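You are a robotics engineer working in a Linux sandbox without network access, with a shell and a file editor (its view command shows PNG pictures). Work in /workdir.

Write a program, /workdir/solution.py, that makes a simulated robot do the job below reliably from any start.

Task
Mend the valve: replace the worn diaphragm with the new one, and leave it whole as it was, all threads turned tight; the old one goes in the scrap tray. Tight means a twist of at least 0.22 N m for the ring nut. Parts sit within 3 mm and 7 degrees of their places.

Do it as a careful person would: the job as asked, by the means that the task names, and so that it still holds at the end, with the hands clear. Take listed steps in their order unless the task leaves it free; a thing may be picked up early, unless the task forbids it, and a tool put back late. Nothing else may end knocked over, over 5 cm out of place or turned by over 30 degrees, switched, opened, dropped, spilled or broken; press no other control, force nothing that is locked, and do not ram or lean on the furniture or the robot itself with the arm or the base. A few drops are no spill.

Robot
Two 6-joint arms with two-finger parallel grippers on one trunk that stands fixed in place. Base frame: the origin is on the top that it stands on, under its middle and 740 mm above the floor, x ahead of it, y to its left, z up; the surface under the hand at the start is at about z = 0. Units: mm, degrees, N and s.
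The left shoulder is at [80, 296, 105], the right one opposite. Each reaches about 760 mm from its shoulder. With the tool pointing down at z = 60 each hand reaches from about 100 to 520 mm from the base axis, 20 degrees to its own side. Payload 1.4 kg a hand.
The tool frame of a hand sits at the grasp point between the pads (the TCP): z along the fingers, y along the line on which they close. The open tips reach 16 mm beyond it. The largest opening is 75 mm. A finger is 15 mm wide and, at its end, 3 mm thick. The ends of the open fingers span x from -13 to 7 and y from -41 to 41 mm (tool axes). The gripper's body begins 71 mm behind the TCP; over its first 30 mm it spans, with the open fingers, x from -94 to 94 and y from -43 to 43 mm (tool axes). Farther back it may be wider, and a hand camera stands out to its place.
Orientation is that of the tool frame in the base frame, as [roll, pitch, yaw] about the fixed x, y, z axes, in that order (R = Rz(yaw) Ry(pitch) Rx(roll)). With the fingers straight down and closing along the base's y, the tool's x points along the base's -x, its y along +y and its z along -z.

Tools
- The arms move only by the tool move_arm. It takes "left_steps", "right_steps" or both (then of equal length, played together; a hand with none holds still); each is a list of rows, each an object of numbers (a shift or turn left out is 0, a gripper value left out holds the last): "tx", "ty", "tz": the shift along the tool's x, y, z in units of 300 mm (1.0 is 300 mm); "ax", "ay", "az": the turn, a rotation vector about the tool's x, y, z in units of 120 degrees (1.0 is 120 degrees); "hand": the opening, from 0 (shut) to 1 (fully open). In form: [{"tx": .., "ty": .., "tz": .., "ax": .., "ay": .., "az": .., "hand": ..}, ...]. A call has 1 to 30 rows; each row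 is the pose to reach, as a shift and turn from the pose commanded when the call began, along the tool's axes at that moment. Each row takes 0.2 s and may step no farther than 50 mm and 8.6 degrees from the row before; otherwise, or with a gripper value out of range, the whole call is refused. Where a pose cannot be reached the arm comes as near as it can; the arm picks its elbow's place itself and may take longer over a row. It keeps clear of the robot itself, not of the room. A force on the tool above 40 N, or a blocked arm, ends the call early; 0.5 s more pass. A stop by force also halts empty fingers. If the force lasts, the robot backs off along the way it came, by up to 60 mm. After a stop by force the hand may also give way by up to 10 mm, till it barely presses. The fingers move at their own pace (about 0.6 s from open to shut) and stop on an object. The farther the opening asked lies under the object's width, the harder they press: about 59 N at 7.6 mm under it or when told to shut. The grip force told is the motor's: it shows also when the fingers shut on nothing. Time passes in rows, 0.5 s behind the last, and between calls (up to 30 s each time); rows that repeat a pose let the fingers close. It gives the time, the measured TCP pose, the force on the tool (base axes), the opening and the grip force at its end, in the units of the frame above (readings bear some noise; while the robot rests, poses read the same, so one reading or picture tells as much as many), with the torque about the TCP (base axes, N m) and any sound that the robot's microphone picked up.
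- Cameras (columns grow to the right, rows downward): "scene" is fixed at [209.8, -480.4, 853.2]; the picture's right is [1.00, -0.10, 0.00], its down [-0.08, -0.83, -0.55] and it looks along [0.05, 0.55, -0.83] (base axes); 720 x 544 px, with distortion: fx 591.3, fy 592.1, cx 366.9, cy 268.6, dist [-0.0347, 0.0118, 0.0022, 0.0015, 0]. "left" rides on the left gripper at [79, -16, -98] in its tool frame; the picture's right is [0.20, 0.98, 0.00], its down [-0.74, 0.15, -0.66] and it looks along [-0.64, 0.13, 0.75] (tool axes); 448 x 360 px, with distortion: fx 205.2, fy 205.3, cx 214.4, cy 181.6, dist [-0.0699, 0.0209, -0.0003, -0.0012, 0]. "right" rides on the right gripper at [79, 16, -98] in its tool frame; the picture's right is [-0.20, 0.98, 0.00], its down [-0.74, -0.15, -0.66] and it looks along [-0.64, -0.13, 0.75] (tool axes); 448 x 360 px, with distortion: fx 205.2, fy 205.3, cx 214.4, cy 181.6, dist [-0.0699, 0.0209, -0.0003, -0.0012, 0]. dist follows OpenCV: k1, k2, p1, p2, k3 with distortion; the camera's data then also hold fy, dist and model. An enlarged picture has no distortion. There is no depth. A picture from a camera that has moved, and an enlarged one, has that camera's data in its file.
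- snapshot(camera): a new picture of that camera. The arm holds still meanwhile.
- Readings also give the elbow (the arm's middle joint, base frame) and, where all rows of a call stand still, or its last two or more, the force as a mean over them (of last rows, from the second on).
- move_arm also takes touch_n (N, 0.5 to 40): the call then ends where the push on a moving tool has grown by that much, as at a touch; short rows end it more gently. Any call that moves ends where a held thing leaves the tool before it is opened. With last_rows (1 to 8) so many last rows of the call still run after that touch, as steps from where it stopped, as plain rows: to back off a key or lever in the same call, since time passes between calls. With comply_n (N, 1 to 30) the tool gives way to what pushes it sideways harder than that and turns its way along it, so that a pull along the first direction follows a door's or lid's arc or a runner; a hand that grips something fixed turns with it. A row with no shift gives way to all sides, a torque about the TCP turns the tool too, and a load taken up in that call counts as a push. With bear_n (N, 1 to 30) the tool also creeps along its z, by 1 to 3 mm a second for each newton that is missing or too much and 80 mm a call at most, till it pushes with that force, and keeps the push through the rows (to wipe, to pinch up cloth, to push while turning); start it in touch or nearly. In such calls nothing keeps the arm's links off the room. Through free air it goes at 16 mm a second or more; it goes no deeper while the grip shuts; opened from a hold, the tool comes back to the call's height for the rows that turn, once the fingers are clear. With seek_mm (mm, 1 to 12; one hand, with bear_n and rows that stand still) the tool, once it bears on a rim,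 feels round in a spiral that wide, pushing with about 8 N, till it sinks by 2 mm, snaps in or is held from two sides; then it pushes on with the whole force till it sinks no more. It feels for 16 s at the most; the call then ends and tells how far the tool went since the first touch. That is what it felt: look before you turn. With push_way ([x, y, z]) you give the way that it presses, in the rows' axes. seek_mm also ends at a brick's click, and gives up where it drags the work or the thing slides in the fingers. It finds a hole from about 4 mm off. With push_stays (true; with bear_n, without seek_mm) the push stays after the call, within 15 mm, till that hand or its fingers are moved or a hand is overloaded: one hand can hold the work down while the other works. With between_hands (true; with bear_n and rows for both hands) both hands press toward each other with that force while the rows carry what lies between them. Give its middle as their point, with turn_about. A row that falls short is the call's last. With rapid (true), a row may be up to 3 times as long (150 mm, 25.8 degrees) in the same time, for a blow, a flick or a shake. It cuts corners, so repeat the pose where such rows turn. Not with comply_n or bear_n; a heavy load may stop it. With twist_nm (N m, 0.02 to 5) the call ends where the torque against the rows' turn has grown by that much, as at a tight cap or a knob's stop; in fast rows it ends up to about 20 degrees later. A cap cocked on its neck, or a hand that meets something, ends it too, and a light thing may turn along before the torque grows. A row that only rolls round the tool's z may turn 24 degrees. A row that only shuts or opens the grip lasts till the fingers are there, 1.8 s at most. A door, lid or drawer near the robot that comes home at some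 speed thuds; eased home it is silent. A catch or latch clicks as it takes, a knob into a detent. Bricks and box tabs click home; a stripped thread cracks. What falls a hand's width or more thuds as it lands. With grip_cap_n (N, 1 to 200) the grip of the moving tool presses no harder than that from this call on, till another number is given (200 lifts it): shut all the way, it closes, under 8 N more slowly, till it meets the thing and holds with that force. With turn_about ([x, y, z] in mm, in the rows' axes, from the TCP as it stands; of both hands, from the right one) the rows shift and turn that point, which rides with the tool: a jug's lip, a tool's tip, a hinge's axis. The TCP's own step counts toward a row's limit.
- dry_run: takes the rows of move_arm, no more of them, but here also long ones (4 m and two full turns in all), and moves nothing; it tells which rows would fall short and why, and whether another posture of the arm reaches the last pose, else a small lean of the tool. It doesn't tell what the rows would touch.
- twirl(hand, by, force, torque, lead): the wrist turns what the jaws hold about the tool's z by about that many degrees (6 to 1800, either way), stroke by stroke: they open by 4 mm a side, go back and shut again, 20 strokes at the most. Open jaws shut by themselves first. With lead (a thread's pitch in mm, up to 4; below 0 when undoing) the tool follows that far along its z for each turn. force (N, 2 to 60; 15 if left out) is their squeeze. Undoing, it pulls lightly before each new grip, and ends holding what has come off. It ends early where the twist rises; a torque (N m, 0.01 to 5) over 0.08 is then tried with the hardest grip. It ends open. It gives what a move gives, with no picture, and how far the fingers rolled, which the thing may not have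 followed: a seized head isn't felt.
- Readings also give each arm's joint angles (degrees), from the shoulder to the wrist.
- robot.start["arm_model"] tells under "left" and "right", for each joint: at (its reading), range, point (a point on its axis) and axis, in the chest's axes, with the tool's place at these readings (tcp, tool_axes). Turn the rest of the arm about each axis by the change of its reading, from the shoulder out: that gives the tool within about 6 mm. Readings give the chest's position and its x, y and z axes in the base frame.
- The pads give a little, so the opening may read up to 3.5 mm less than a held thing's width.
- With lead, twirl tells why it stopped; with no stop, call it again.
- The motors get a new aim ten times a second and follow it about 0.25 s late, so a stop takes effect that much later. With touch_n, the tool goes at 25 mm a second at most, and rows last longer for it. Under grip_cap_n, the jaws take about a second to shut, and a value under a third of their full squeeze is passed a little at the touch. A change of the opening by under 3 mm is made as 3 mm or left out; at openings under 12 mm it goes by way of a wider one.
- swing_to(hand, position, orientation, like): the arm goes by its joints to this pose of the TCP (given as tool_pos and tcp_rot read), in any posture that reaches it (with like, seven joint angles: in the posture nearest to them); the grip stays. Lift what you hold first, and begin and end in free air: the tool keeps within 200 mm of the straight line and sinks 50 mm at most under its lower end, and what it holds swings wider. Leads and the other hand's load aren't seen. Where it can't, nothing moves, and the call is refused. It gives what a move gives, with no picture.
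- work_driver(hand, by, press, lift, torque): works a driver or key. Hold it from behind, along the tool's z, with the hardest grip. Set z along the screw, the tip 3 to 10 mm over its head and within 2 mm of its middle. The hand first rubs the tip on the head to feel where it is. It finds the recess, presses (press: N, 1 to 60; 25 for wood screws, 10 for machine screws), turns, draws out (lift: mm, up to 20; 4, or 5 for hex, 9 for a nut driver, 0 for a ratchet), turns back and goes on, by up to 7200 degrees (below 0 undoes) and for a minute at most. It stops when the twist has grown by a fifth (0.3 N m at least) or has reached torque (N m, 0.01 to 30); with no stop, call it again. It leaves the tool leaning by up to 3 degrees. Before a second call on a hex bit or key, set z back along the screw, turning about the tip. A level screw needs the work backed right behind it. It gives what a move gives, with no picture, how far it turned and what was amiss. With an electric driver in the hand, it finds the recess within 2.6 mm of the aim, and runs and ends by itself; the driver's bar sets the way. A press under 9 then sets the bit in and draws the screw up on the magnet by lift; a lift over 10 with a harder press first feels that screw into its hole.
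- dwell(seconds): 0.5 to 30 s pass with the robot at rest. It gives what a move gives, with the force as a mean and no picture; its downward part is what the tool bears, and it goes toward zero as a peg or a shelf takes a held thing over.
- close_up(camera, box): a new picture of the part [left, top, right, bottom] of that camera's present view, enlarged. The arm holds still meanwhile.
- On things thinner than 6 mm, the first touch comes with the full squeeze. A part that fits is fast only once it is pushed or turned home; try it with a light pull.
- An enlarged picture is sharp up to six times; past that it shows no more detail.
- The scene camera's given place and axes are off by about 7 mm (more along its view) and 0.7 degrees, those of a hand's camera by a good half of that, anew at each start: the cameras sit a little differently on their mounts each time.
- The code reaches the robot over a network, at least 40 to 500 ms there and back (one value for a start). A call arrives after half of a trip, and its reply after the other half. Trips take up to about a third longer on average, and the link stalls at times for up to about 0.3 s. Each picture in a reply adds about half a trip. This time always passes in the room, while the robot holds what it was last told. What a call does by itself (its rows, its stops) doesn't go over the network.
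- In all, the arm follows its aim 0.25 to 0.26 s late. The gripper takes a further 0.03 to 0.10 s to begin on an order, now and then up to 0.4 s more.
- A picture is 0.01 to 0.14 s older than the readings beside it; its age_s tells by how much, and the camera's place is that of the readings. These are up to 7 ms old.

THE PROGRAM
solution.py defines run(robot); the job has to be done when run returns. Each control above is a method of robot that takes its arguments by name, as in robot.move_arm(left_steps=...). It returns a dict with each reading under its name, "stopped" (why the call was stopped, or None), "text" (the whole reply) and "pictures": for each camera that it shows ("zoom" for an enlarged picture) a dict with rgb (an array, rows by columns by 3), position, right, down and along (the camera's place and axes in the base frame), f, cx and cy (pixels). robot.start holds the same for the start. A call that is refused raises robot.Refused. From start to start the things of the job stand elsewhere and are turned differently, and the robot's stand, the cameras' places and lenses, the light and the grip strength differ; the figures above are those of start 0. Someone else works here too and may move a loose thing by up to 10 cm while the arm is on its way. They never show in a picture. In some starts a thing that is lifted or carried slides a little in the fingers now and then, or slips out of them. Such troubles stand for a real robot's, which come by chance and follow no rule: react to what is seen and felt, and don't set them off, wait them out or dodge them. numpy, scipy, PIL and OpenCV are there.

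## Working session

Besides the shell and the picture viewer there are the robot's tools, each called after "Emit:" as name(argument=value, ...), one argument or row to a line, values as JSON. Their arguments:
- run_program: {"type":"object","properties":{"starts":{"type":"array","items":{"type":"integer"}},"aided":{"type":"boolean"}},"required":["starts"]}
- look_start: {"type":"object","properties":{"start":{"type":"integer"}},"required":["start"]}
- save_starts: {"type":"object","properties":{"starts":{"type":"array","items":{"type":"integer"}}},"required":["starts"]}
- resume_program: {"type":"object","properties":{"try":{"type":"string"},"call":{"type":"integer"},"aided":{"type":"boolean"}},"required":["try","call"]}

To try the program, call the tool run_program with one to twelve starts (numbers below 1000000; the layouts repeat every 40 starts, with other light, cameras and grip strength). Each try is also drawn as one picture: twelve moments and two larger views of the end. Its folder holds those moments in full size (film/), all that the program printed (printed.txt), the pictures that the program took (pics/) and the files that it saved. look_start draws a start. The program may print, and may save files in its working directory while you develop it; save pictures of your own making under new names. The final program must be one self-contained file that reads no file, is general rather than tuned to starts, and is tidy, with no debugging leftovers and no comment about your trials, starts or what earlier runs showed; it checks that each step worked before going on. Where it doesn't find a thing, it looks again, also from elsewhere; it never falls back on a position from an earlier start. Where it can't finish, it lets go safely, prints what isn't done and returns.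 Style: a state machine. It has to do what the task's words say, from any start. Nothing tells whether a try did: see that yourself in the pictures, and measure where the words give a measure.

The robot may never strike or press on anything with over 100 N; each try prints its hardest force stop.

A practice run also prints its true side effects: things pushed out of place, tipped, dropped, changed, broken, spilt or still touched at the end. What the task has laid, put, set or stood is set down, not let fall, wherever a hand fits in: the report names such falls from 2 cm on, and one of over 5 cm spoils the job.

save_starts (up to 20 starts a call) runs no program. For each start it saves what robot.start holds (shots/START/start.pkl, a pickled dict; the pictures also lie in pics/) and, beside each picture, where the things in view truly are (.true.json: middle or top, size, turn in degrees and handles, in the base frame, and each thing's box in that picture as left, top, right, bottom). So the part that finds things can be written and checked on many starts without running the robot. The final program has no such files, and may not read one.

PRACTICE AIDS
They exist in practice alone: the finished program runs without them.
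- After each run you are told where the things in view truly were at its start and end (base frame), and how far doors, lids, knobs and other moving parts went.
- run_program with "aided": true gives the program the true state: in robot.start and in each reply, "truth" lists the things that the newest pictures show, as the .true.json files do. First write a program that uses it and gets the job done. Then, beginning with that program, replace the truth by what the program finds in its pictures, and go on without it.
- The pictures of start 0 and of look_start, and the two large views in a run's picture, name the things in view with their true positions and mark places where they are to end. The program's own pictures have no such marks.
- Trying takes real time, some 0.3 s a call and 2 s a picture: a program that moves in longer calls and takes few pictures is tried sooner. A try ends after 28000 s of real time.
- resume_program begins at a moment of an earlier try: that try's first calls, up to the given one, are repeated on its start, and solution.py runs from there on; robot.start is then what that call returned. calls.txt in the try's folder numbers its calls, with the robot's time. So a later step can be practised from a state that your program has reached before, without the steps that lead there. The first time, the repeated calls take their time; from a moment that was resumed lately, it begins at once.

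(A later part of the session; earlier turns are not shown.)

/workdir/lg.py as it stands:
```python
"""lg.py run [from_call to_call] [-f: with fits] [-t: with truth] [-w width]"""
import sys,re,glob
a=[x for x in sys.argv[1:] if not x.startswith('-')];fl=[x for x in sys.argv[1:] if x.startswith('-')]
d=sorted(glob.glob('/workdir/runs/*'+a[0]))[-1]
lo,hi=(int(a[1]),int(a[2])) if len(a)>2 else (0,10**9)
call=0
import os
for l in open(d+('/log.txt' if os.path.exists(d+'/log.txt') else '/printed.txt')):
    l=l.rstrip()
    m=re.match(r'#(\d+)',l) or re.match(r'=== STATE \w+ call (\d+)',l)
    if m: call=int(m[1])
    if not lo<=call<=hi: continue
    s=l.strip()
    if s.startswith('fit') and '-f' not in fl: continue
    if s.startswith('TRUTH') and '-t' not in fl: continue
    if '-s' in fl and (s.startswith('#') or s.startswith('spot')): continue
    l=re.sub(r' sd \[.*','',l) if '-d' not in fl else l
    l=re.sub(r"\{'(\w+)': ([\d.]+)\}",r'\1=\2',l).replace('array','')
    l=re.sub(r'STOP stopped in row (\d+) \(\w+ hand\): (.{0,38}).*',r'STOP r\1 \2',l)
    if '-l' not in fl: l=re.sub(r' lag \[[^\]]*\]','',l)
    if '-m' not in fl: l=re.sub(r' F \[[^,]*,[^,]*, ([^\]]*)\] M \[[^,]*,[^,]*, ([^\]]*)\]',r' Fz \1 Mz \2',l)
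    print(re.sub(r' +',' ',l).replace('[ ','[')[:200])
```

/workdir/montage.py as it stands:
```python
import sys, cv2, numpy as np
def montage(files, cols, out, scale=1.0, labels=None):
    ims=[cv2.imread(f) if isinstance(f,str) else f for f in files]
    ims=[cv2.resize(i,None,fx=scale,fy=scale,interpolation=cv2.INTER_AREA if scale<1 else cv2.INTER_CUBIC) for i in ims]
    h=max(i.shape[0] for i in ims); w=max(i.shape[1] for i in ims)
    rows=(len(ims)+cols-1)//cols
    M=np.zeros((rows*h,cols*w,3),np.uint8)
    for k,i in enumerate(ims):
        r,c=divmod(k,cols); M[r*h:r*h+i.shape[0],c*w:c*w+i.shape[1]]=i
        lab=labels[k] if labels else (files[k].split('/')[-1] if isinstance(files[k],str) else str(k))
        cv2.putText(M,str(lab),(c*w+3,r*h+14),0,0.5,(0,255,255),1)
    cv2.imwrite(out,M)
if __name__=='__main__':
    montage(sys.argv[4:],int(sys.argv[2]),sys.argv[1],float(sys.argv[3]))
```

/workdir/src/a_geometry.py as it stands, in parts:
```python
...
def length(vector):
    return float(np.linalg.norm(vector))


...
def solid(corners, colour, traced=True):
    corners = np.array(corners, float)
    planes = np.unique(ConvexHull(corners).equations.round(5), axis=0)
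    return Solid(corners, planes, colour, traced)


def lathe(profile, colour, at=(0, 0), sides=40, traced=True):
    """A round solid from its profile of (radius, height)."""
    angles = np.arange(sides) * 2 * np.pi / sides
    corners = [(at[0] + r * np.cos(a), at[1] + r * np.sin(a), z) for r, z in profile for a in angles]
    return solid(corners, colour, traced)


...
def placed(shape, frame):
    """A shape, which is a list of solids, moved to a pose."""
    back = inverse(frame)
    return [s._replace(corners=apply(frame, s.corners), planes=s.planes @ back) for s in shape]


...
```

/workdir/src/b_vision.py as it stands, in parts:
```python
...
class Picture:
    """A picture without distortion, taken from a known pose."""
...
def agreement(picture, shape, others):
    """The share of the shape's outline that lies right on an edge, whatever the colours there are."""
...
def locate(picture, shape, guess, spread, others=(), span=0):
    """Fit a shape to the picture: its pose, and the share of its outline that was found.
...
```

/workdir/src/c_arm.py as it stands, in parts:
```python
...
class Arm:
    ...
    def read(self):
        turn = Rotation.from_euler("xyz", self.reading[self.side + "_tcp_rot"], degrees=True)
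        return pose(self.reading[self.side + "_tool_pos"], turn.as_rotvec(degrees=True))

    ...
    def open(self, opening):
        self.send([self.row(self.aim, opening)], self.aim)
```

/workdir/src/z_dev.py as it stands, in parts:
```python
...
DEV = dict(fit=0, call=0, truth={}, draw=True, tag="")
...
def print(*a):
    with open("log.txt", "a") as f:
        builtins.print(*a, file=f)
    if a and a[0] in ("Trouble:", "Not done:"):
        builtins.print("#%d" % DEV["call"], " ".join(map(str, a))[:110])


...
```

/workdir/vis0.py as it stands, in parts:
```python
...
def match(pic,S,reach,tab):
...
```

```bash
cd /workdir; python3 lg.py 026_start158 160 180 -t -l | cut -c1-150; echo; python3 lg.py 026_start148 186 216 -t -l | cut -c1-150 | grep -v "^ *fit"
```

```text
#161 [249] r go<set_down<scrap n4 : at [301.8 -343.8 45.5] lag [-1.5 -0.8 -3.1 0.4 0.5 -0.1] Fz 1.5 Mz 0.0 w 12.9 g 23.7
 TRUTH worn diaphragm ([306.0, -345.0, 17.0], 2) -132.0
#162 [252] r bear<set_down<scrap n10 {'bear_n': 3, 'push_way': [0.2970535819580178, 0.0030051925755715885, 0.9548560824875627]}: at [303.7 -344.2 33. 
 note stands [3.79 0.15 0.67 -0.41 -0.63 0.15]
 TRUTH worn diaphragm ([306.0, -345.0, 17.0], 0) -132.0
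#163 [253] r open<let_go<set_down n1 : at [303.9 -343.8 33.4] lag [-1.1 -0.5 2.5 0.6 0.7 -0.2] Fz 0.3 Mz 0.02 w 23.0 g 0.1
#164 [255] r shift<let_go<set_down n6 : at [301.4 -343.7 66.7] lag [1.4 -0.6 16.2 0.1 -0.1 -0. ] Fz -2.9 Mz -0.05 w 23.0 g 0.1
Done: worn diaphragm in the scrap tray
=== STATE FIT_DIAPHRAGM call 165 real 373 error [('right', ([1.1, 3.2, -2.4, 0.4, 3.2, 0.3])), ('left', ([0. , -0. , -1.2, 0.4, 1.2, 0. ]))]
#166 [259] r go<cross<travel n14 : at [367.4 -88. 83.9] lag [0.6 -0.1 -6.6 -0.3 0.4 -0.1] Fz 0.6 Mz 0.07 w 30.0 g 0.0
#167 [260] r go<cross<travel n1 : at [369.6 -87.7 70.9] lag [-1.6 -0.4 -6.4 -0.6 0.7 -0.1] Fz 0.0 Mz -0.02 w 30.0 g 0.1
#169 [263] r go<pick<fetch n7 touch_n=15: at [369.6 -72.9 40.8] lag [-2.5 1. -3.3 -0.6 0.8 -0.3] Fz 1.5 Mz 0.06 w 30.0 g 0.0
#171 [265] r shift<pick<fetch n4 touch_n=15: at [365.8 -70.1 26.7] lag [-1. 0.4 -2.8 -0.6 0.7 -0.3] Fz 2.0 Mz 0.03 w 30.0 g 0.0
 TRUTH new diaphragm ([370.0, -81.0, 13.0], 0) -55.0
#172 [267] r grip<pick<fetch n1 grip_cap_n=25: at [365.9 -70.5 25.7] lag [-1.1 0.8 -1.8 -0.5 0.8 -0.1] Fz 1.9 Mz -0.01 w 12.9 g 17.5
 TRUTH new diaphragm ([367.0, -83.0, 32.0], 2) -55.0
#173 [268] r shift<pick<fetch n4 : at [363.3 -72.6 44.9] lag [1.5 2.9 11. 0.4 -0.5 -0.1] Fz -2.0 Mz 0.02 w 12.9 g 17.7
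 note hold [0.22 0.96] [0.17 -0.38 0.18 -0.1 1.01 0. ]
 TRUTH new diaphragm ([367.0, -83.0, 39.0], 2) -55.0
#175 [270] r go<cross<travel n1 : at [362.5 -72.8 51.9] lag [0.8 0.2 2. 0.4 -0.4 -0. ] Fz -1.1 Mz 0.05 w 12.9 g 23.6
 TRUTH new diaphragm ([309.0, -148.0, 105.0], 1) -37.0
#176 [272] r go<cross<travel n8 : at [306.8 -140.4 117.8] lag [-0.5 -3.4 -4. 0.6 0. 0.3] Fz 2.5 Mz -0.04 w 12.9 g 23.6
 TRUTH new diaphragm ([307.0, -149.0, 97.0], 1) -37.0
#177 [273] r go<cross<travel n1 : at [305.1 -142.3 109.8] lag [1.2 -1.5 -1.6 0.7 -0.1 0.3] Fz 0.9 Mz -0.07 w 12.9 g 23.2
 TRUTH new diaphragm ([307.0, -150.0, 97.0], 1) -37.0
 note hold [0.91 0.92] [0.01 0.02 -0.05 0.09 0.26 0. ]
 TRUTH new diaphragm ([309.0, -151.0, 90.0], 1) -37.0
#180 [275] r settle<fit<<lambda> n3 : at [306.4 -144.2 102.5] lag [1. -0.9 -3.8 0.6 0. 0.2] Fz 1.7 Mz -0.09 w 12.9 g 23.8
 TRUTH new diaphragm ([310.0, -150.0, 88.0], 1) -37.0

#186 [257] r grip<pick<fetch n1 grip_cap_n=25: at [310.1 -195.8 27.2] lag [-0.5 -1.3 -2.8 -0.4 0.5 0.1] Fz 3.2 Mz 0.02 w 12.8 g 24.0
 TRUTH new diaphragm ([307.0, -199.0, 34.0], 1) -123.0
#187 [259] r shift<pick<fetch n4 : at [305.5 -198.7 49.3] lag [4.1 1.6 7.2 0.1 -0.7 0.2] Fz -2.9 Mz -0.02 w 12.8 g 23.5
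 note hold [0.37 0.99] [0.06 -0.26 0.24 0.18 1.03 0. ]
 TRUTH new diaphragm ([258.0, -107.0, 101.0], 1) -101.0
#189 [261] r go<cross<travel n7 : at [257. -111.6 116.2] lag [1.9 4.5 0.2 0.1 -0.2 -0.4] Fz -1.3 Mz 0.06 w 12.8 g 23.4
 TRUTH new diaphragm ([261.0, -102.0, 100.0], 1) -101.0
#190 [262] r go<cross<travel n1 : at [259.9 -107.6 114.4] lag [-1. 0.5 -3.5 -0.4 0.3 -0.3] Fz 2.5 Mz 0.08 w 12.8 g 23.5
 note hold [0.98 0.98] [0. 0. 0. -0. -0. -0.]
 TRUTH new diaphragm ([258.0, -98.0, 89.0], 1) -101.0
#193 [264] r settle<fit<<lambda> n4 : at [258.8 -105.5 104.7] lag [-1. -1.5 -4.7 -0.4 0.5 0. ] Fz 2.0 Mz -0.05 w 12.8 g 23.4
 TRUTH new diaphragm ([259.0, -100.0, 88.0], 1) -101.0
#194 [265] r settle<fit<<lambda> n3 : at [259.7 -106.9 103.7] lag [-1.7 -1.5 -3.7 -0.2 0.5 0. ] Fz 1.3 Mz -0.04 w 12.8 g 24.0
 TRUTH new diaphragm ([259.0, -100.0, 87.0], 1) -101.0
#195 [266] r settle<fit<<lambda> n3 : at [260.1 -106.8 102.1] lag [-2.2 -1.7 -1.6 -0.3 0.5 0. ] Fz 1.4 Mz -0.01 w 12.8 g 24.1
 TRUTH new diaphragm ([258.0, -101.0, 85.0], 1) -101.0
#196 [267] r settle<fit<<lambda> n3 : at [259.1 -107.7 100.5] lag [-1.8 -1.5 0.6 -0.1 0.3 0. ] Fz 2.3 Mz -0.04 w 12.8 g 24.1
 TRUTH new diaphragm ([257.0, -102.0, 87.0], 1) -101.0
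#197 [268] r settle<fit<<lambda> n3 : at [257.9 -108.1 102.6] lag [-0.7 -1.1 0.1 0.1 0.1 -0.1] Fz 0.7 Mz -0.02 w 12.8 g 23.5
#198 [270] r settle<fit<<lambda> n3 : at [257.6 -107.7 103. ] lag [0.2 -0.9 -0.1 0.1 0.1 -0.2] Fz 2.7 Mz 0.05 w 12.8 g 23.3
 note hold [0.91 0.91] [-0. 0. 0. -0. 0. -0.]
 TRUTH new diaphragm ([260.0, -100.0, 90.0], 2) -101.0
#201 [272] r settle<fit<<lambda> n3 : at [260.7 -106.8 105.2] lag [-1.8 -1.2 -2.4 -0.4 0.6 0. ] Fz 1.5 Mz -0.03 w 12.8 g 23.3
 TRUTH new diaphragm ([255.0, -99.0, 85.0], 1) -101.0
#202 [273] r settle<fit<<lambda> n3 : at [256.3 -107. 100.4] lag [0.5 -1.6 0.3 -0. 0.1 -0.1] Fz 2.0 Mz 0.0 w 12.8 g 23.8
 TRUTH new diaphragm ([259.0, -100.0, 89.0], 1) -101.0
#203 [274] r settle<fit<<lambda> n4 : at [259.9 -107.2 103.6] lag [-1.4 -1.5 -1.2 -0.4 0.5 0. ] Fz 2.3 Mz -0.02 w 12.8 g 23.5
 TRUTH new diaphragm ([258.0, -101.0, 86.0], 1) -101.0
#204 [275] r settle<fit<<lambda> n3 : at [258.7 -108.1 101.3] lag [-0.7 -1.2 0.6 -0. 0.2 0. ] Fz 1.5 Mz -0.01 w 12.8 g 23.8
 TRUTH new diaphragm ([258.0, -101.0, 88.0], 1) -101.0
#205 [277] r settle<fit<<lambda> n3 : at [258.8 -107.9 103. ] lag [-0.6 -1.1 0. -0.1 0.3 0. ] Fz 2.3 Mz -0.04 w 12.8 g 23.7
 TRUTH new diaphragm ([258.0, -101.0, 87.0], 1) -101.0
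 note hold [0.9 0.9] [0. 0. 0. -0. 0. -0.]
 TRUTH new diaphragm ([257.0, -102.0, 83.0], 1) -101.0
#208 [279] r shift<glide<fit n4 touch_n=12: at [257. -107.9 98.2] lag [0.9 -0.4 -7.3 -0. 0.1 0. ] Fz 7.2 Mz -0.03 w 12.8 g 23.6
#209 [281] r bear<fit<<lambda> n10 {'bear_n': 4, 'push_way': [0.2908540432004993, -0.00019853708180082104, 0.9567674148595096]}: at [257.1 -107.9 98.2
 note seated miss [1.58 0.96 -7.37 -0.23 0.25 0.04]
 TRUTH new diaphragm ([258.0, -101.0, 82.0], 6) -101.0
#211 [283] r shift<glide<fit n2 touch_n=12: at [259.1 -107. 95.7] lag [-0.5 -0.7 -7.8 -0.6 0.5 0.1] Fz 9.6 Mz -0.01 w 12.8 g 23.9
 TRUTH new diaphragm ([260.0, -99.0, 76.0], 5) -101.0
#212 [285] r bear<fit<<lambda> n10 {'bear_n': 4, 'push_way': [0.30257268698474793, -0.0012939587835316666, 0.9531254349567514]}: at [261.2 -105.8 90.1
 note seated miss [-2.46 -2.35 -0.01 -1.22 1.19 0.12]
 TRUTH new diaphragm ([261.0, -99.0, 76.0], 4) -101.0
#214 [287] r shift<glide<fit n1 touch_n=12: at [260.7 -105.4 90.6] lag [-3.5 -2.8 2.3 -0.9 1. 0.1] Fz 7.5 Mz 0.0 w 12.8 g 23.5
#215 [289] r bear<fit<<lambda> n10 {'bear_n': 4, 'push_way': [0.32177716323928096, -0.0005908145882687022, 0.9468152449954546]}: at [261. -105.1 90.6]
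 note seated miss [-3.06 -2.85 0.08 -1.52 1.43 0.16]
 TRUTH new diaphragm ([259.0, -101.0, 81.0], 5) -101.0
```

```bash
cd /workdir; cat > seatstat.py <<'E'
import re,glob,sys,numpy as np
np.set_printoptions(suppress=True,precision=2,linewidth=200)
D={}
for r in sorted(sum((glob.glob('/workdir/runs/'+a+'*') for a in sys.argv[1:]),[])):
    st=None;pos={};body=None;side=None;first=True
    try: L=open(r+'/log.txt').read().split('\n')
    except: continue
    for l in L:
        m=re.match(r'=== STATE (\w+)',l)
        if m: st=m[1];first=True
        m=re.match(r'#\d+ \[\d+\] (\w)',l)
        if m: side=m[1]
        m=re.match(r'\s+TRUTH (.*?) \(\[(.*?)\], (\d+)\)',l)
        if m:
            pos[m[1]]=np.array(eval(m[2]))
            if body is None and m[1]=='ring nut': body=pos[m[1]][:2]
        if 'note seated miss' in l and first:
            first=False
            e=np.array(list(map(float,re.findall(r'\[([^\]]*)\]',l)[0].split())))[:3]
            n,z={'FIT_DIAPHRAGM':('new diaphragm',75),'FIT_PISTON':('valve piston',91),'FIT_CYLINDER':('air cylinder',107)}[st]
            t=np.r_[body,z]-pos[n]
            o=body-(60,300 if side=='l' else -300);o=o/np.linalg.norm(o);R=np.array([[o[0],o[1],0],[-o[1],o[0],0],[0,0,1]])
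            sg=np.array([1,1 if side=='l' else -1,1])
            D.setdefault(st,[]).append(np.r_[R@e*sg,R@t*sg])
for k,v in D.items():
    v=np.array(v);d=v[:,3:]-v[:,:3]
    print(k,len(v),'est miss',v[:,:3].mean(0),v[:,:3].std(0),'true-est',d.mean(0),d.std(0),'caught',(v[:,5]<-3).sum())
    print(v[v[:,5]<-3])
E
python3 seatstat.py 023 025 026
```

```text
FIT_DIAPHRAGM 23 est miss [-0.92 -0.03 -0.39] [0.91 0.42 2.2 ] true-est [ 1.91  0.27 -0.35] [0.21 0.33 0.2 ] caught 2
[[ 1.8   0.44 -7.37  3.54  0.71 -8.  ]
 [ 1.88 -0.41 -7.63  3.6  -0.17 -8.  ]]
FIT_PISTON 21 est miss [-0.65 -0.17 -0.02] [0.46 0.69 0.18] true-est [0.88 0.2  0.02] [0.38 0.27 0.18] caught 0
[]
FIT_CYLINDER 21 est miss [-0.58 -0.06 -0.51] [0.39 0.55 0.31] true-est [0.06 0.05 0.46] [0.49 0.37 0.25] caught 0
[]
```

```bash
cd /workdir; n=$(grep "STATE FIT_DIAPHRAGM" runs/025_start120/log.txt | head -1 | awk '{print $5}'); python3 lg.py 025_start120 $n $((n+36)) -t -f -d | cut -c1-200
```

```text
=== STATE FIT_DIAPHRAGM call 175 real 401 error [('left', ([0.4, 0.5, 1.8, 1.4, -2.3, -0.3])), ('right', ([0. , -0. , -3.7, 2. , 2.7, -0. ]))]
#176 [299] r go<cross<go_home n16 : at [171.9 -454.7 190.7] Fz -2.4 Mz 0.02 w 23.1 g 0.1
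#177 [303] l go<cross<travel n15 : at [315.3 230.4 74.5] Fz -1.0 Mz -0.03 w 29.7 g 0.1
#178 [304] l go<cross<travel n1 : at [323.3 228.4 70.5] Fz 1.3 Mz 0.0 w 29.7 g 0.1
 fit 62 measure n 122 inl 0.98 x [-4.85 -9.02 -1.5 0.8 0.21 -0. ] sd [0.27 0.1 0.38 0.46 0.53 0.01]
#180 [306] l go<pick<fetch n7 touch_n=15: at [318.6 219.3 38.4] Fz 1.1 Mz -0.03 w 29.7 g 0.0
 fit 63 measure n 175 inl 1.00 x [0.25 0.07 0.5 0.01 0.02 -0. ] sd [0.18 0.06 0.19 0.28 0.33 0.01]
#182 [308] l shift<pick<fetch n3 touch_n=15: at [316.6 219.7 24.9] Fz 1.3 Mz -0.08 w 29.7 g 0.0
 TRUTH new diaphragm ([318.0, 217.0, 13.0], 1) -47.0
#183 [310] l grip<pick<fetch n1 grip_cap_n=25: at [316.2 220.6 22.4] Fz 2.3 Mz -0.02 w 12.9 g 23.5
 TRUTH new diaphragm ([315.0, 218.0, 37.0], 0) -47.0
#184 [312] l shift<pick<fetch n4 : at [313.2 221.4 46.5] Fz -2.4 Mz -0.04 w 12.9 g 23.4
 fit 64 check_hold n 123 inl 0.96 x [0.19 0.45 0.27 0.09 0.49 0. ] sd [0.22 0.09 0.23 0.49 0.67 0.01]
 note hold [0.24 0.98] [0.08 0.47 0.27 0.09 0.49 0. ]
 TRUTH new diaphragm ([309.0, 106.0, 104.0], 1) -68.0
#186 [314] l go<cross<travel n7 : at [308.9 113.3 114.7] Fz -4.1 Mz 0.08 w 12.9 g 22.6
 TRUTH new diaphragm ([312.0, 102.0, 103.0], 1) -68.0
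#187 [315] l go<cross<travel n1 : at [311.3 109.6 112.5] Fz 1.7 Mz -0.01 w 12.9 g 23.4
 fit 65 measure n 330 inl 0.98 x [-1.19 -1.4 -0.79 0.11 0.22 -0.38] sd [0.13 0.11 0.22 0.18 0.23 0.11]
 fit 66 check_hold n 120 inl 0.97 x [0.01 -0.01 0.02 -0.09 0.01 -0. ] sd [0.22 0.09 0.22 0.48 0.66 0.01]
 note hold [0.97 0.97] [-0. 0. 0. -0. 0. -0.]
 TRUTH new diaphragm ([309.0, 101.0, 88.0], 1) -69.0
#190 [317] l settle<fit<<lambda> n3 : at [309.6 110.3 99. ] Fz 2.2 Mz -0.05 w 12.9 g 23.0
 fit 67 measure n 305 inl 0.98 x [-0.16 -0.52 0.37 -0.01 -0.05 -0.01] sd [0.15 0.11 0.25 0.19 0.28 0.12]
 fit 68 check_hold n 120 inl 0.98 x [0.01 -0.01 0.01 -0.09 -0.01 -0. ] sd [0.22 0.09 0.23 0.48 0.67 0.01]
 note hold [0.98 0.97] [0. 0. 0. -0. 0. -0.]
 TRUTH new diaphragm ([309.0, 100.0, 76.0], 2) -69.0
#193 [320] l shift<glide<fit n4 touch_n=12: at [309.8 110. 87.1] Fz 2.5 Mz -0.03 w 12.9 g 22.6
 TRUTH new diaphragm ([309.0, 100.0, 75.0], 2) -69.0
#194 [323] l bear<fit<<lambda> n10 {'bear_n': 4, 'push_way': [0.2881313053457893, 0.010672044946064125, 0.9575314398683739]}: at [309.8 109.7 85.9] Fz 5.2 Mz -0.02 w 12.9 g 23.2
 fit 69 measure n 330 inl 0.96 x [-0.07 0.2 -0.28 -0.08 -0.2 -0.02] sd [0.14 0.11 0.24 0.16 0.22 0.12]
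 note seated miss [-0.78 0.88 0.38 0.53 0.44 -0.24]
 TRUTH new diaphragm ([309.0, 100.0, 75.0], 0) -69.0
#196 [324] l open<let_go<fit n1 : at [310.5 109. 85.8] Fz 4.3 Mz 0.04 w 23.1 g 0.1
#197 [326] l shift<let_go<fit n6 : at [309.4 110.4 118.8] Fz -2.8 Mz -0.04 w 23.1 g 0.0
 fit 70 measure n 385 inl 0.92 x [0.13 0.45 0.37 0.03 0.16 0.08] sd [0.12 0.09 0.22 0.15 0.18 0.11]
 fit 71 measure n 100 inl 0.96 x [0.79 -0.23 -1.06 -0.19 0.93 -0. ] sd [0.63 0.12 0.59 0.27 0.34 0.01]
 note released [0.3 -0.57 -1.06 0.41 0.86 -0. ]
Done: new diaphragm fitted
=== STATE FIT_PISTON call 199 real 443 error [('left', ([0.3, 2.2, 2.2, 1.5, -2.5, 0. ])), ('right', ([0. , -0. , -3.7, 2. , 2.7, -0. ]))]
#200 [331] l go<cross<travel n14 : at [225.8 -48.7 99.5] Fz -3.3 Mz 0.06 w 50.0 g 0.0
 fit 72 measure n 131 inl 0.79 x [-0.84 1.54 -0.48 0.03 0.01 0. ] sd [0.5 0.12 0.89 0.61 0.62 0.01]
#202 [335] l go<pick<fetch n13 touch_n=15: at [226.8 -51.3 43.1] Fz 1.8 Mz 0.05 w 50.0 g 0.1
 fit 73 measure n 191 inl 0.87 x [0.05 0.36 0.23 0.11 -0.01 0. ] sd [0.28 0.07 0.34 0.36 0.38 0.01]
#204 [337] l shift<pick<fetch n5 touch_n=15: at [225.9 -48.9 22.1] Fz 2.5 Mz 0.04 w 50.0 g 0.1
 TRUTH valve piston ([217.0, -62.0, 15.0], 0) -158.0
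 TRUTH return spring ([217.0, -62.0, 36.0], 0) -157.0
#205 [339] l grip<pick<fetch n1 grip_cap_n=25: at [224.9 -49.7 21.1] Fz 2.0 Mz 0.0 w 27.3 g 23.0
 TRUTH valve piston ([215.0, -57.0, 29.0], 2) -158.0
 TRUTH return spring ([215.0, -57.0, 50.0], 2) -157.0
#206 [341] l shift<pick<fetch n4 : at [221.8 -44.7 37. ] Fz -5.5 Mz -0.04 w 27.3 g 22.9
 fit 74 check_hold n 132 inl 0.77 x [-0.22 0.1 -0.12 0.14 -0.06 0. ] sd [0.45 0.09 0.45 0.44 0.47 0.01]
 note hold [0.46 0.94] [-0.21 0.13 -0.12 0.14 -0.06 0. ]
 TRUTH valve piston ([309.0, 94.0, 124.0], 1) -91.0
 TRUTH return spring ([309.0, 95.0, 145.0], 1) -91.0
#208 [345] l go<cross<travel n13 : at [311.5 104.9 126.7] Fz 1.4 Mz 0.0 w 27.3 g 22.6
 TRUTH valve piston ([307.0, 97.0, 116.0], 1) -91.0
 TRUTH return spring ([307.0, 98.0, 137.0], 1) -90.0
#209 [346] l go<cross<travel n1 : at [310. 107.7 118.6] Fz 2.1 Mz -0.04 w 27.3 g 23.0
 fit 75 measure n 376 inl 0.95 x [1.61 1.4 -0.03 0. -0.12 0.31] sd [0.12 0.09 0.22 0.15 0.18 0.11]
 fit 76 check_hold n 132 inl 0.77 x [0. 0. -0. 0. -0.03 0. ] sd [0.39 0.08 0.39 0.43 0.43 0.01]
 note hold [0.95 0.95] [0. 0. 0. 0. 0. -0.]
 TRUTH valve piston ([313.0, 105.0, 109.0], 0) -90.0
 TRUTH return spring ([314.0, 105.0, 130.0], 0) -89.0
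```

```bash
cd /workdir; R=runs/025_start120; python3 montage.py view/m.png 2 1.0 $R/fit067_measure.jpg $R/fit068_check_hold.jpg $R/fit069_measure.jpg $R/fit071_measure.jpg; python3 -c "
from PIL import Image; print(Image.open('view/m.png').size)"
```

```text
(896, 716)
```

View /workdir/view/m.png

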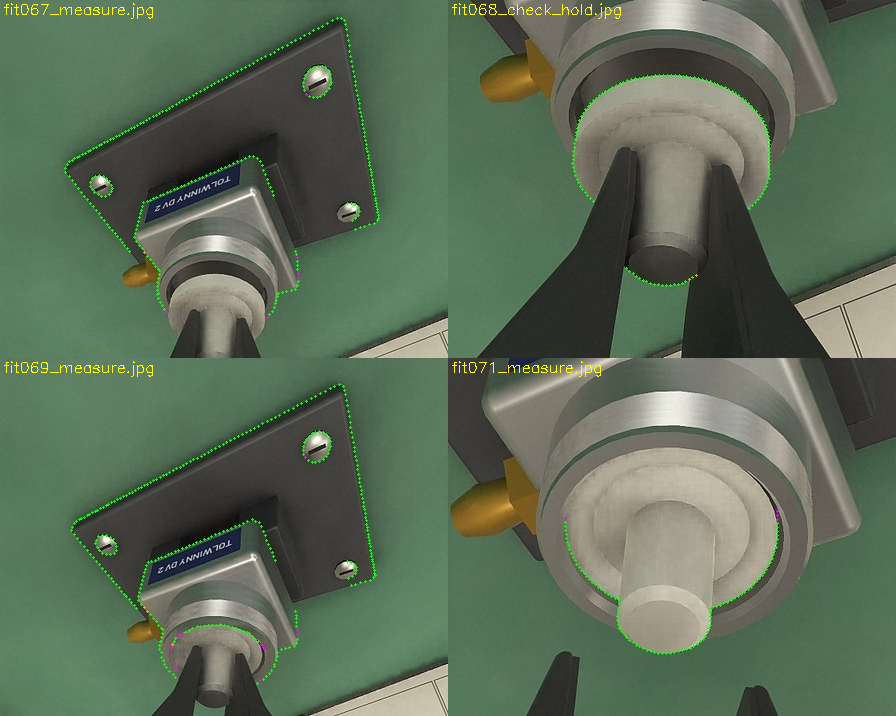

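```bash
cd /workdir; cat off.py | head -40; cat > bias.py <<'E'
import re,glob,pickle,numpy as np,cv2,sys
src=''.join(open('/workdir/src/'+p).read() for p in ['a_geometry.py','b_vision.py'])
src=''.join(l for l in src.splitlines(True) if '#DEV' not in l);exec(src)
np.set_printoptions(suppress=True,precision=2,linewidth=200)
def load(f):
    d=pickle.load(open(f,'rb'));K=d['K']
    P=Picture(dict(rgb=cv2.imdecode(np.frombuffer(d['png'],np.uint8),1),f=K[0,0],fy=K[1,1],cx=K[0,2],cy=K[1,2]),d['place'],d['grey'])
    return P,d,[solid(*s) for s in d['others']]
def cases(state,who):
    for r in sorted(glob.glob('runs/025_*')):
        st=None;last=None
        for l in open(r+'/log.txt'):
            m=re.match(r'=== STATE (\w+)',l)
            if m: st=m[1]
            m=re.match(r'\s+fit (\d+) '+who,l)
            if m and st==state: last=int(m[1])
        if last: yield r+'/fit%03d.pkl'%last
def compare(state,shapes):
    out=[]
    for f in cases(state,'check_hold'):
        P,d,o=load(f);row=[]
        for s in shapes:
            g=d['guess']
            for _ in range(2): g,sc=locate(P,s,g,(3,3,3,1,2,.01),o,0)
            ow=g[:2,3]-P.place[:2,3];ow/=length(ow)
            row.append([g[:2,3]@ow,g[2,3],np.degrees(g[:2,2]@ow),agreement(P,placed(s,g),o)])
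        row=np.array(row);row[:,:2]-=row[0,:2];out.append(row)
    print(state,len(out));print(np.c_[np.mean(out,0),np.std(out,0)])
D=lambda r,z,top=26,rs=7:[lathe([(r,z),(r,6)],'white'),lathe([(rs,6),(rs,top-1.6),(rs-1.6,top)],'white')]
if __name__=='__main__':
    compare('FIT_DIAPHRAGM',[D(17,.6),D(16.8,.6),D(16.8,1.2),D(16.7,1),D(16.8,0),D(16.8,.6,26.5),D(16.8,1.2,26.6)])
E
python3 bias.py
```

```text
"""offline helpers"""
import pickle,glob,importlib,sys,io,contextlib,numpy as np,cv2
from build import build
from montage import montage
def lib(parts=('a_geometry.py','b_vision.py','c_arm.py','d_bench.py','e_job.py')):
    build(list(parts),out='/workdir/lib1.py')
    import lib1; importlib.reload(lib1); lib1.DEV['draw']=False
    return lib1
def loadfit(M,f):
    d=pickle.load(open(f,'rb'));rgb=cv2.imdecode(np.frombuffer(d['png'],np.uint8),1);K=d['K']
    p=M.Picture(dict(rgb=rgb,f=K[0,0],fy=K[1,1],cx=K[0,2],cy=K[1,2]),d['place'],d['grey'])
    un=lambda S:[M.solid(c,k,t) for c,k,t in S]
    return p,un(d['shape']),d['guess'],d['spread'],un(d['others']),d['span']
def quiet(f,*a,**k):
    with contextlib.redirect_stdout(io.StringIO()): return f(*a,**k)
def overlay(M,p,shape,T,others=(),reach=3):
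    line=M.outline(p,M.placed(shape,T),others);im=p.raw[:,:,::-1].copy()
    if len(line.pixels):
        off,cl=M.edge_offsets(p,line,reach)
        for u,o,c in zip(line.pixels,off,cl): cv2.circle(im,tuple(np.round(u).astype(int)),1,(0,255,0) if c>.25 and abs(o)<1.5 else (255,0,255) if c>.25 else (0,160,255),-1)
    return im
def fitdims(M,views,D,sig,rounds=(4,3,3,3)):
    """views: list of (picture, frame, builder(D)->shape, others, pose spread). Refines D and the frames."""
    names=list(D);x=np.array([D[n] for n in names],float);x0=x.copy();frames=[v[1] for v in views];nd=len(x)
    for reach in rounds:
        n=nd+6*len(views);H=np.diag(np.r_[1/np.square(sig),np.concatenate([1/np.square(v[4]) for v in views])]);Js=[];offs=[];cls=[]
        for k,(p,_,b,ot,sp) in enumerate(views):
            T=frames[k];sh=b(dict(zip(names,x)));line=M.outline(p,M.placed(sh,T),ot);off,cl=M.edge_offsets(p,line,reach)
            J=np.zeros((len(off),n));own=M.apply(M.inverse(T),line.points)
            for i in range(6): J[:,nd+6*k+i]=((p.project(M.apply(T@M.nudge(np.eye(4),np.eye(6)[i]*1e-3),own))-line.pixels)*line.normals).sum(1)/1e-3
            # support function derivative
            sup=lambda S:[(p.project(M.apply(T,s.corners))@line.normals.T).max(0) if s.traced else np.full(len(off),1e9) for s in S]
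            s0=np.array(sup(sh));owner=abs(s0-(line.pixels*line.normals).sum(1)).argmin(0);r=np.arange(len(off))
            for i in range(nd): J[:,i]=(np.array(sup(b(dict(zip(names,x+np.eye(nd)[i]*.02)))))[owner,r]-s0[owner,r])/.02
            Js.append(J);offs.append(off);cls.append(cl)
        J=np.vstack(Js);off=np.concatenate(offs);cl=np.concatenate(cls);dx=np.zeros(n);pr=np.r_[x-x0,np.zeros(n-nd)]
        for it in range(12):
            r=off-J@dx;c=max(.8,reach*.7**it);w=(cl>.25)*cl/(1+(r/c)**2)**2/max(1,c)**2
            A=H+(J.T*w)@J;dx=np.linalg.solve(A,(J.T*w)@off-H@pr)
        x+=dx[:nd];frames=[T@M.nudge(np.eye(4),dx[nd+6*k:nd+6*k+6]) for k,T in enumerate(frames)]
FIT_DIAPHRAGM 9
[[ 0.    0.   -0.32  0.96  0.    0.    0.18  0.03]
 [-1.15  0.99 -0.36  0.92  0.13  0.1   0.22  0.05]
 [-1.61  1.19 -1.37  0.95  0.07  0.07  0.16  0.03]
 [-1.96  1.57 -1.15  0.94  0.11  0.08  0.23  0.05]
 [-0.83  0.93  0.89  0.8   0.08  0.07  0.26  0.04]
 [-1.22  1.06 -0.26  0.79  0.06  0.04  0.18  0.03]
 [-1.52  1.12 -1.49  0.79  0.05  0.04  0.17  0.04]]
```

```bash
cd /workdir; python3 lg.py 026_start148 160 186 -t | cut -c1-150; grep -n "new diaphragm" runs/026_start148/log.txt | head -8 | cut -c1-150
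```

```text
#160 [227] r go<pick<fetch n6 touch_n=15: at [255.9 -106.3 105. ] Fz 0.5 Mz 0.01 w 29.6 g 0.2
#162 [229] r shift<pick<fetch n4 touch_n=15: at [259.3 -108.1 92. ] Fz 2.2 Mz -0.02 w 29.6 g 0.0
#163 [230] r settle<pick<fetch n1 : at [259. -108.1 89.2] Fz 2.4 Mz -0.06 w 29.6 g 0.0
 TRUTH worn diaphragm ([261.0, -100.0, 75.0], 0) -93.0
#164 [231] r grip<pick<fetch n1 grip_cap_n=25: at [259.5 -107.4 88.2] Fz 2.2 Mz -0.03 w 12.9 g 21.4
 TRUTH worn diaphragm ([259.0, -102.0, 89.0], 1) -93.0
#165 [233] r shift<glide<draw_out n6 touch_n=20: at [258.7 -108.6 102.9] Fz -1.8 Mz -0.04 w 12.9 g 21.9
 note hold [0.4 0.69 0.96] [1.65 -0.24 -1.16 0.25 1.09 0. ]
 TRUTH worn diaphragm ([260.0, -102.0, 99.0], 1) -93.0
#167 [234] r go<cross<travel n1 : at [259.1 -109.2 112.3] Fz -0.2 Mz 0.02 w 12.9 g 21.7
 TRUTH worn diaphragm ([321.0, -433.0, 70.0], 1) -162.0
#168 [238] r go<cross<travel n16 : at [321.4 -422.8 82.2] Fz -1.1 Mz -0.03 w 12.9 g 21.8
 TRUTH worn diaphragm ([320.0, -433.0, 61.0], 1) -162.0
#170 [239] r go<scrap<<lambda> n2 : at [320.3 -421.6 73.5] Fz 0.9 Mz 0.04 w 12.9 g 22.1
 note hold [1. 1.] [0. 0. 0. 0. 0. -0.]
 TRUTH worn diaphragm ([321.0, -433.0, 31.0], 2) -162.0
#172 [241] r go<set_down<scrap n4 : at [321.1 -422.5 43.3] Fz 1.5 Mz 0.01 w 12.9 g 21.8
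 TRUTH worn diaphragm ([320.0, -433.0, 17.0], 2) -162.0
#173 [244] r bear<set_down<scrap n10 {'bear_n': 3, 'push_way': [0.29497924991583047, 0.004946011189305203, 0.9554908576707624]}: at [320.3 -421.7 29.5
 note stands [2.24 -2.06 -0.37 -0.47 -0.45 0.32]
 TRUTH worn diaphragm ([320.0, -433.0, 17.0], 0) -162.0
#174 [245] r open<let_go<set_down n1 : at [321.4 -421.9 28.9] Fz 3.9 Mz 0.03 w 23.0 g 0.1
#175 [246] r shift<let_go<set_down n6 : at [318. -420. 63.1] Fz -2.5 Mz 0.03 w 23.0 g 0.1
Done: worn diaphragm in the scrap tray
=== STATE FIT_DIAPHRAGM call 176 real 361 error [('right', ([0.1, 4.2, 1.8, -1.2, -3.2, 0.4])), ('left', ([-0. , -0. , -1.5, 1. , -0.1, -0. ]))]
 TRUTH new diaphragm ([312.0, -196.0, 13.0], 0) -123.0
#177 [249] r go<cross<travel n8 : at [357.1 -277.9 66.1] Fz -1.7 Mz 0.09 w 29.9 g 0.0
 spot right new diaphragm [305. -200. 0.] -> (([307.3, -195. , -2.6]), 1.5, 0) score 0.94
#181 [252] r go<cross<travel n6 : at [308.4 -195.7 65.6] Fz -0.5 Mz -0.01 w 29.9 g 0.0
#183 [254] r go<pick<fetch n6 touch_n=15: at [309.9 -195.4 42.4] Fz 1.9 Mz -0.02 w 29.9 g 0.2
#185 [256] r shift<pick<fetch n4 touch_n=15: at [310.1 -195.9 27.1] Fz 1.5 Mz 0.01 w 29.9 g 0.0
 TRUTH new diaphragm ([312.0, -195.0, 13.0], 0) -122.0
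#186 [257] r grip<pick<fetch n1 grip_cap_n=25: at [310.1 -195.8 27.2] Fz 3.2 Mz 0.02 w 12.8 g 24.0
 TRUTH new diaphragm ([307.0, -199.0, 34.0], 1) -123.0
2:        TRUTH new diaphragm ([346.0, -276.0, 13.0], 0) -119.0
55:     spot right new diaphragm [ 350. -271.   -0.] -> (array([ 361.5, -276.4,   -2.7]), 1.2, 0) score 0.99
70:   things [('valve body', array([ 261., -106.,    0.]), 3), ('scrap tray', array([ 328., -429.,   -1.]), 93), ('new diaphragm', array([ 361., -276.
308:        TRUTH new diaphragm ([312.0, -196.0, 13.0], 0) -123.0
312:     spot right new diaphragm [ 305. -200.    0.] -> (array([ 307.3, -195. ,   -2.6]), 1.5, 0) score 0.94
318:        TRUTH new diaphragm ([312.0, -195.0, 13.0], 0) -122.0
320:        TRUTH new diaphragm ([307.0, -199.0, 34.0], 1) -123.0
324:        TRUTH new diaphragm ([258.0, -107.0, 101.0], 1) -101.0
```

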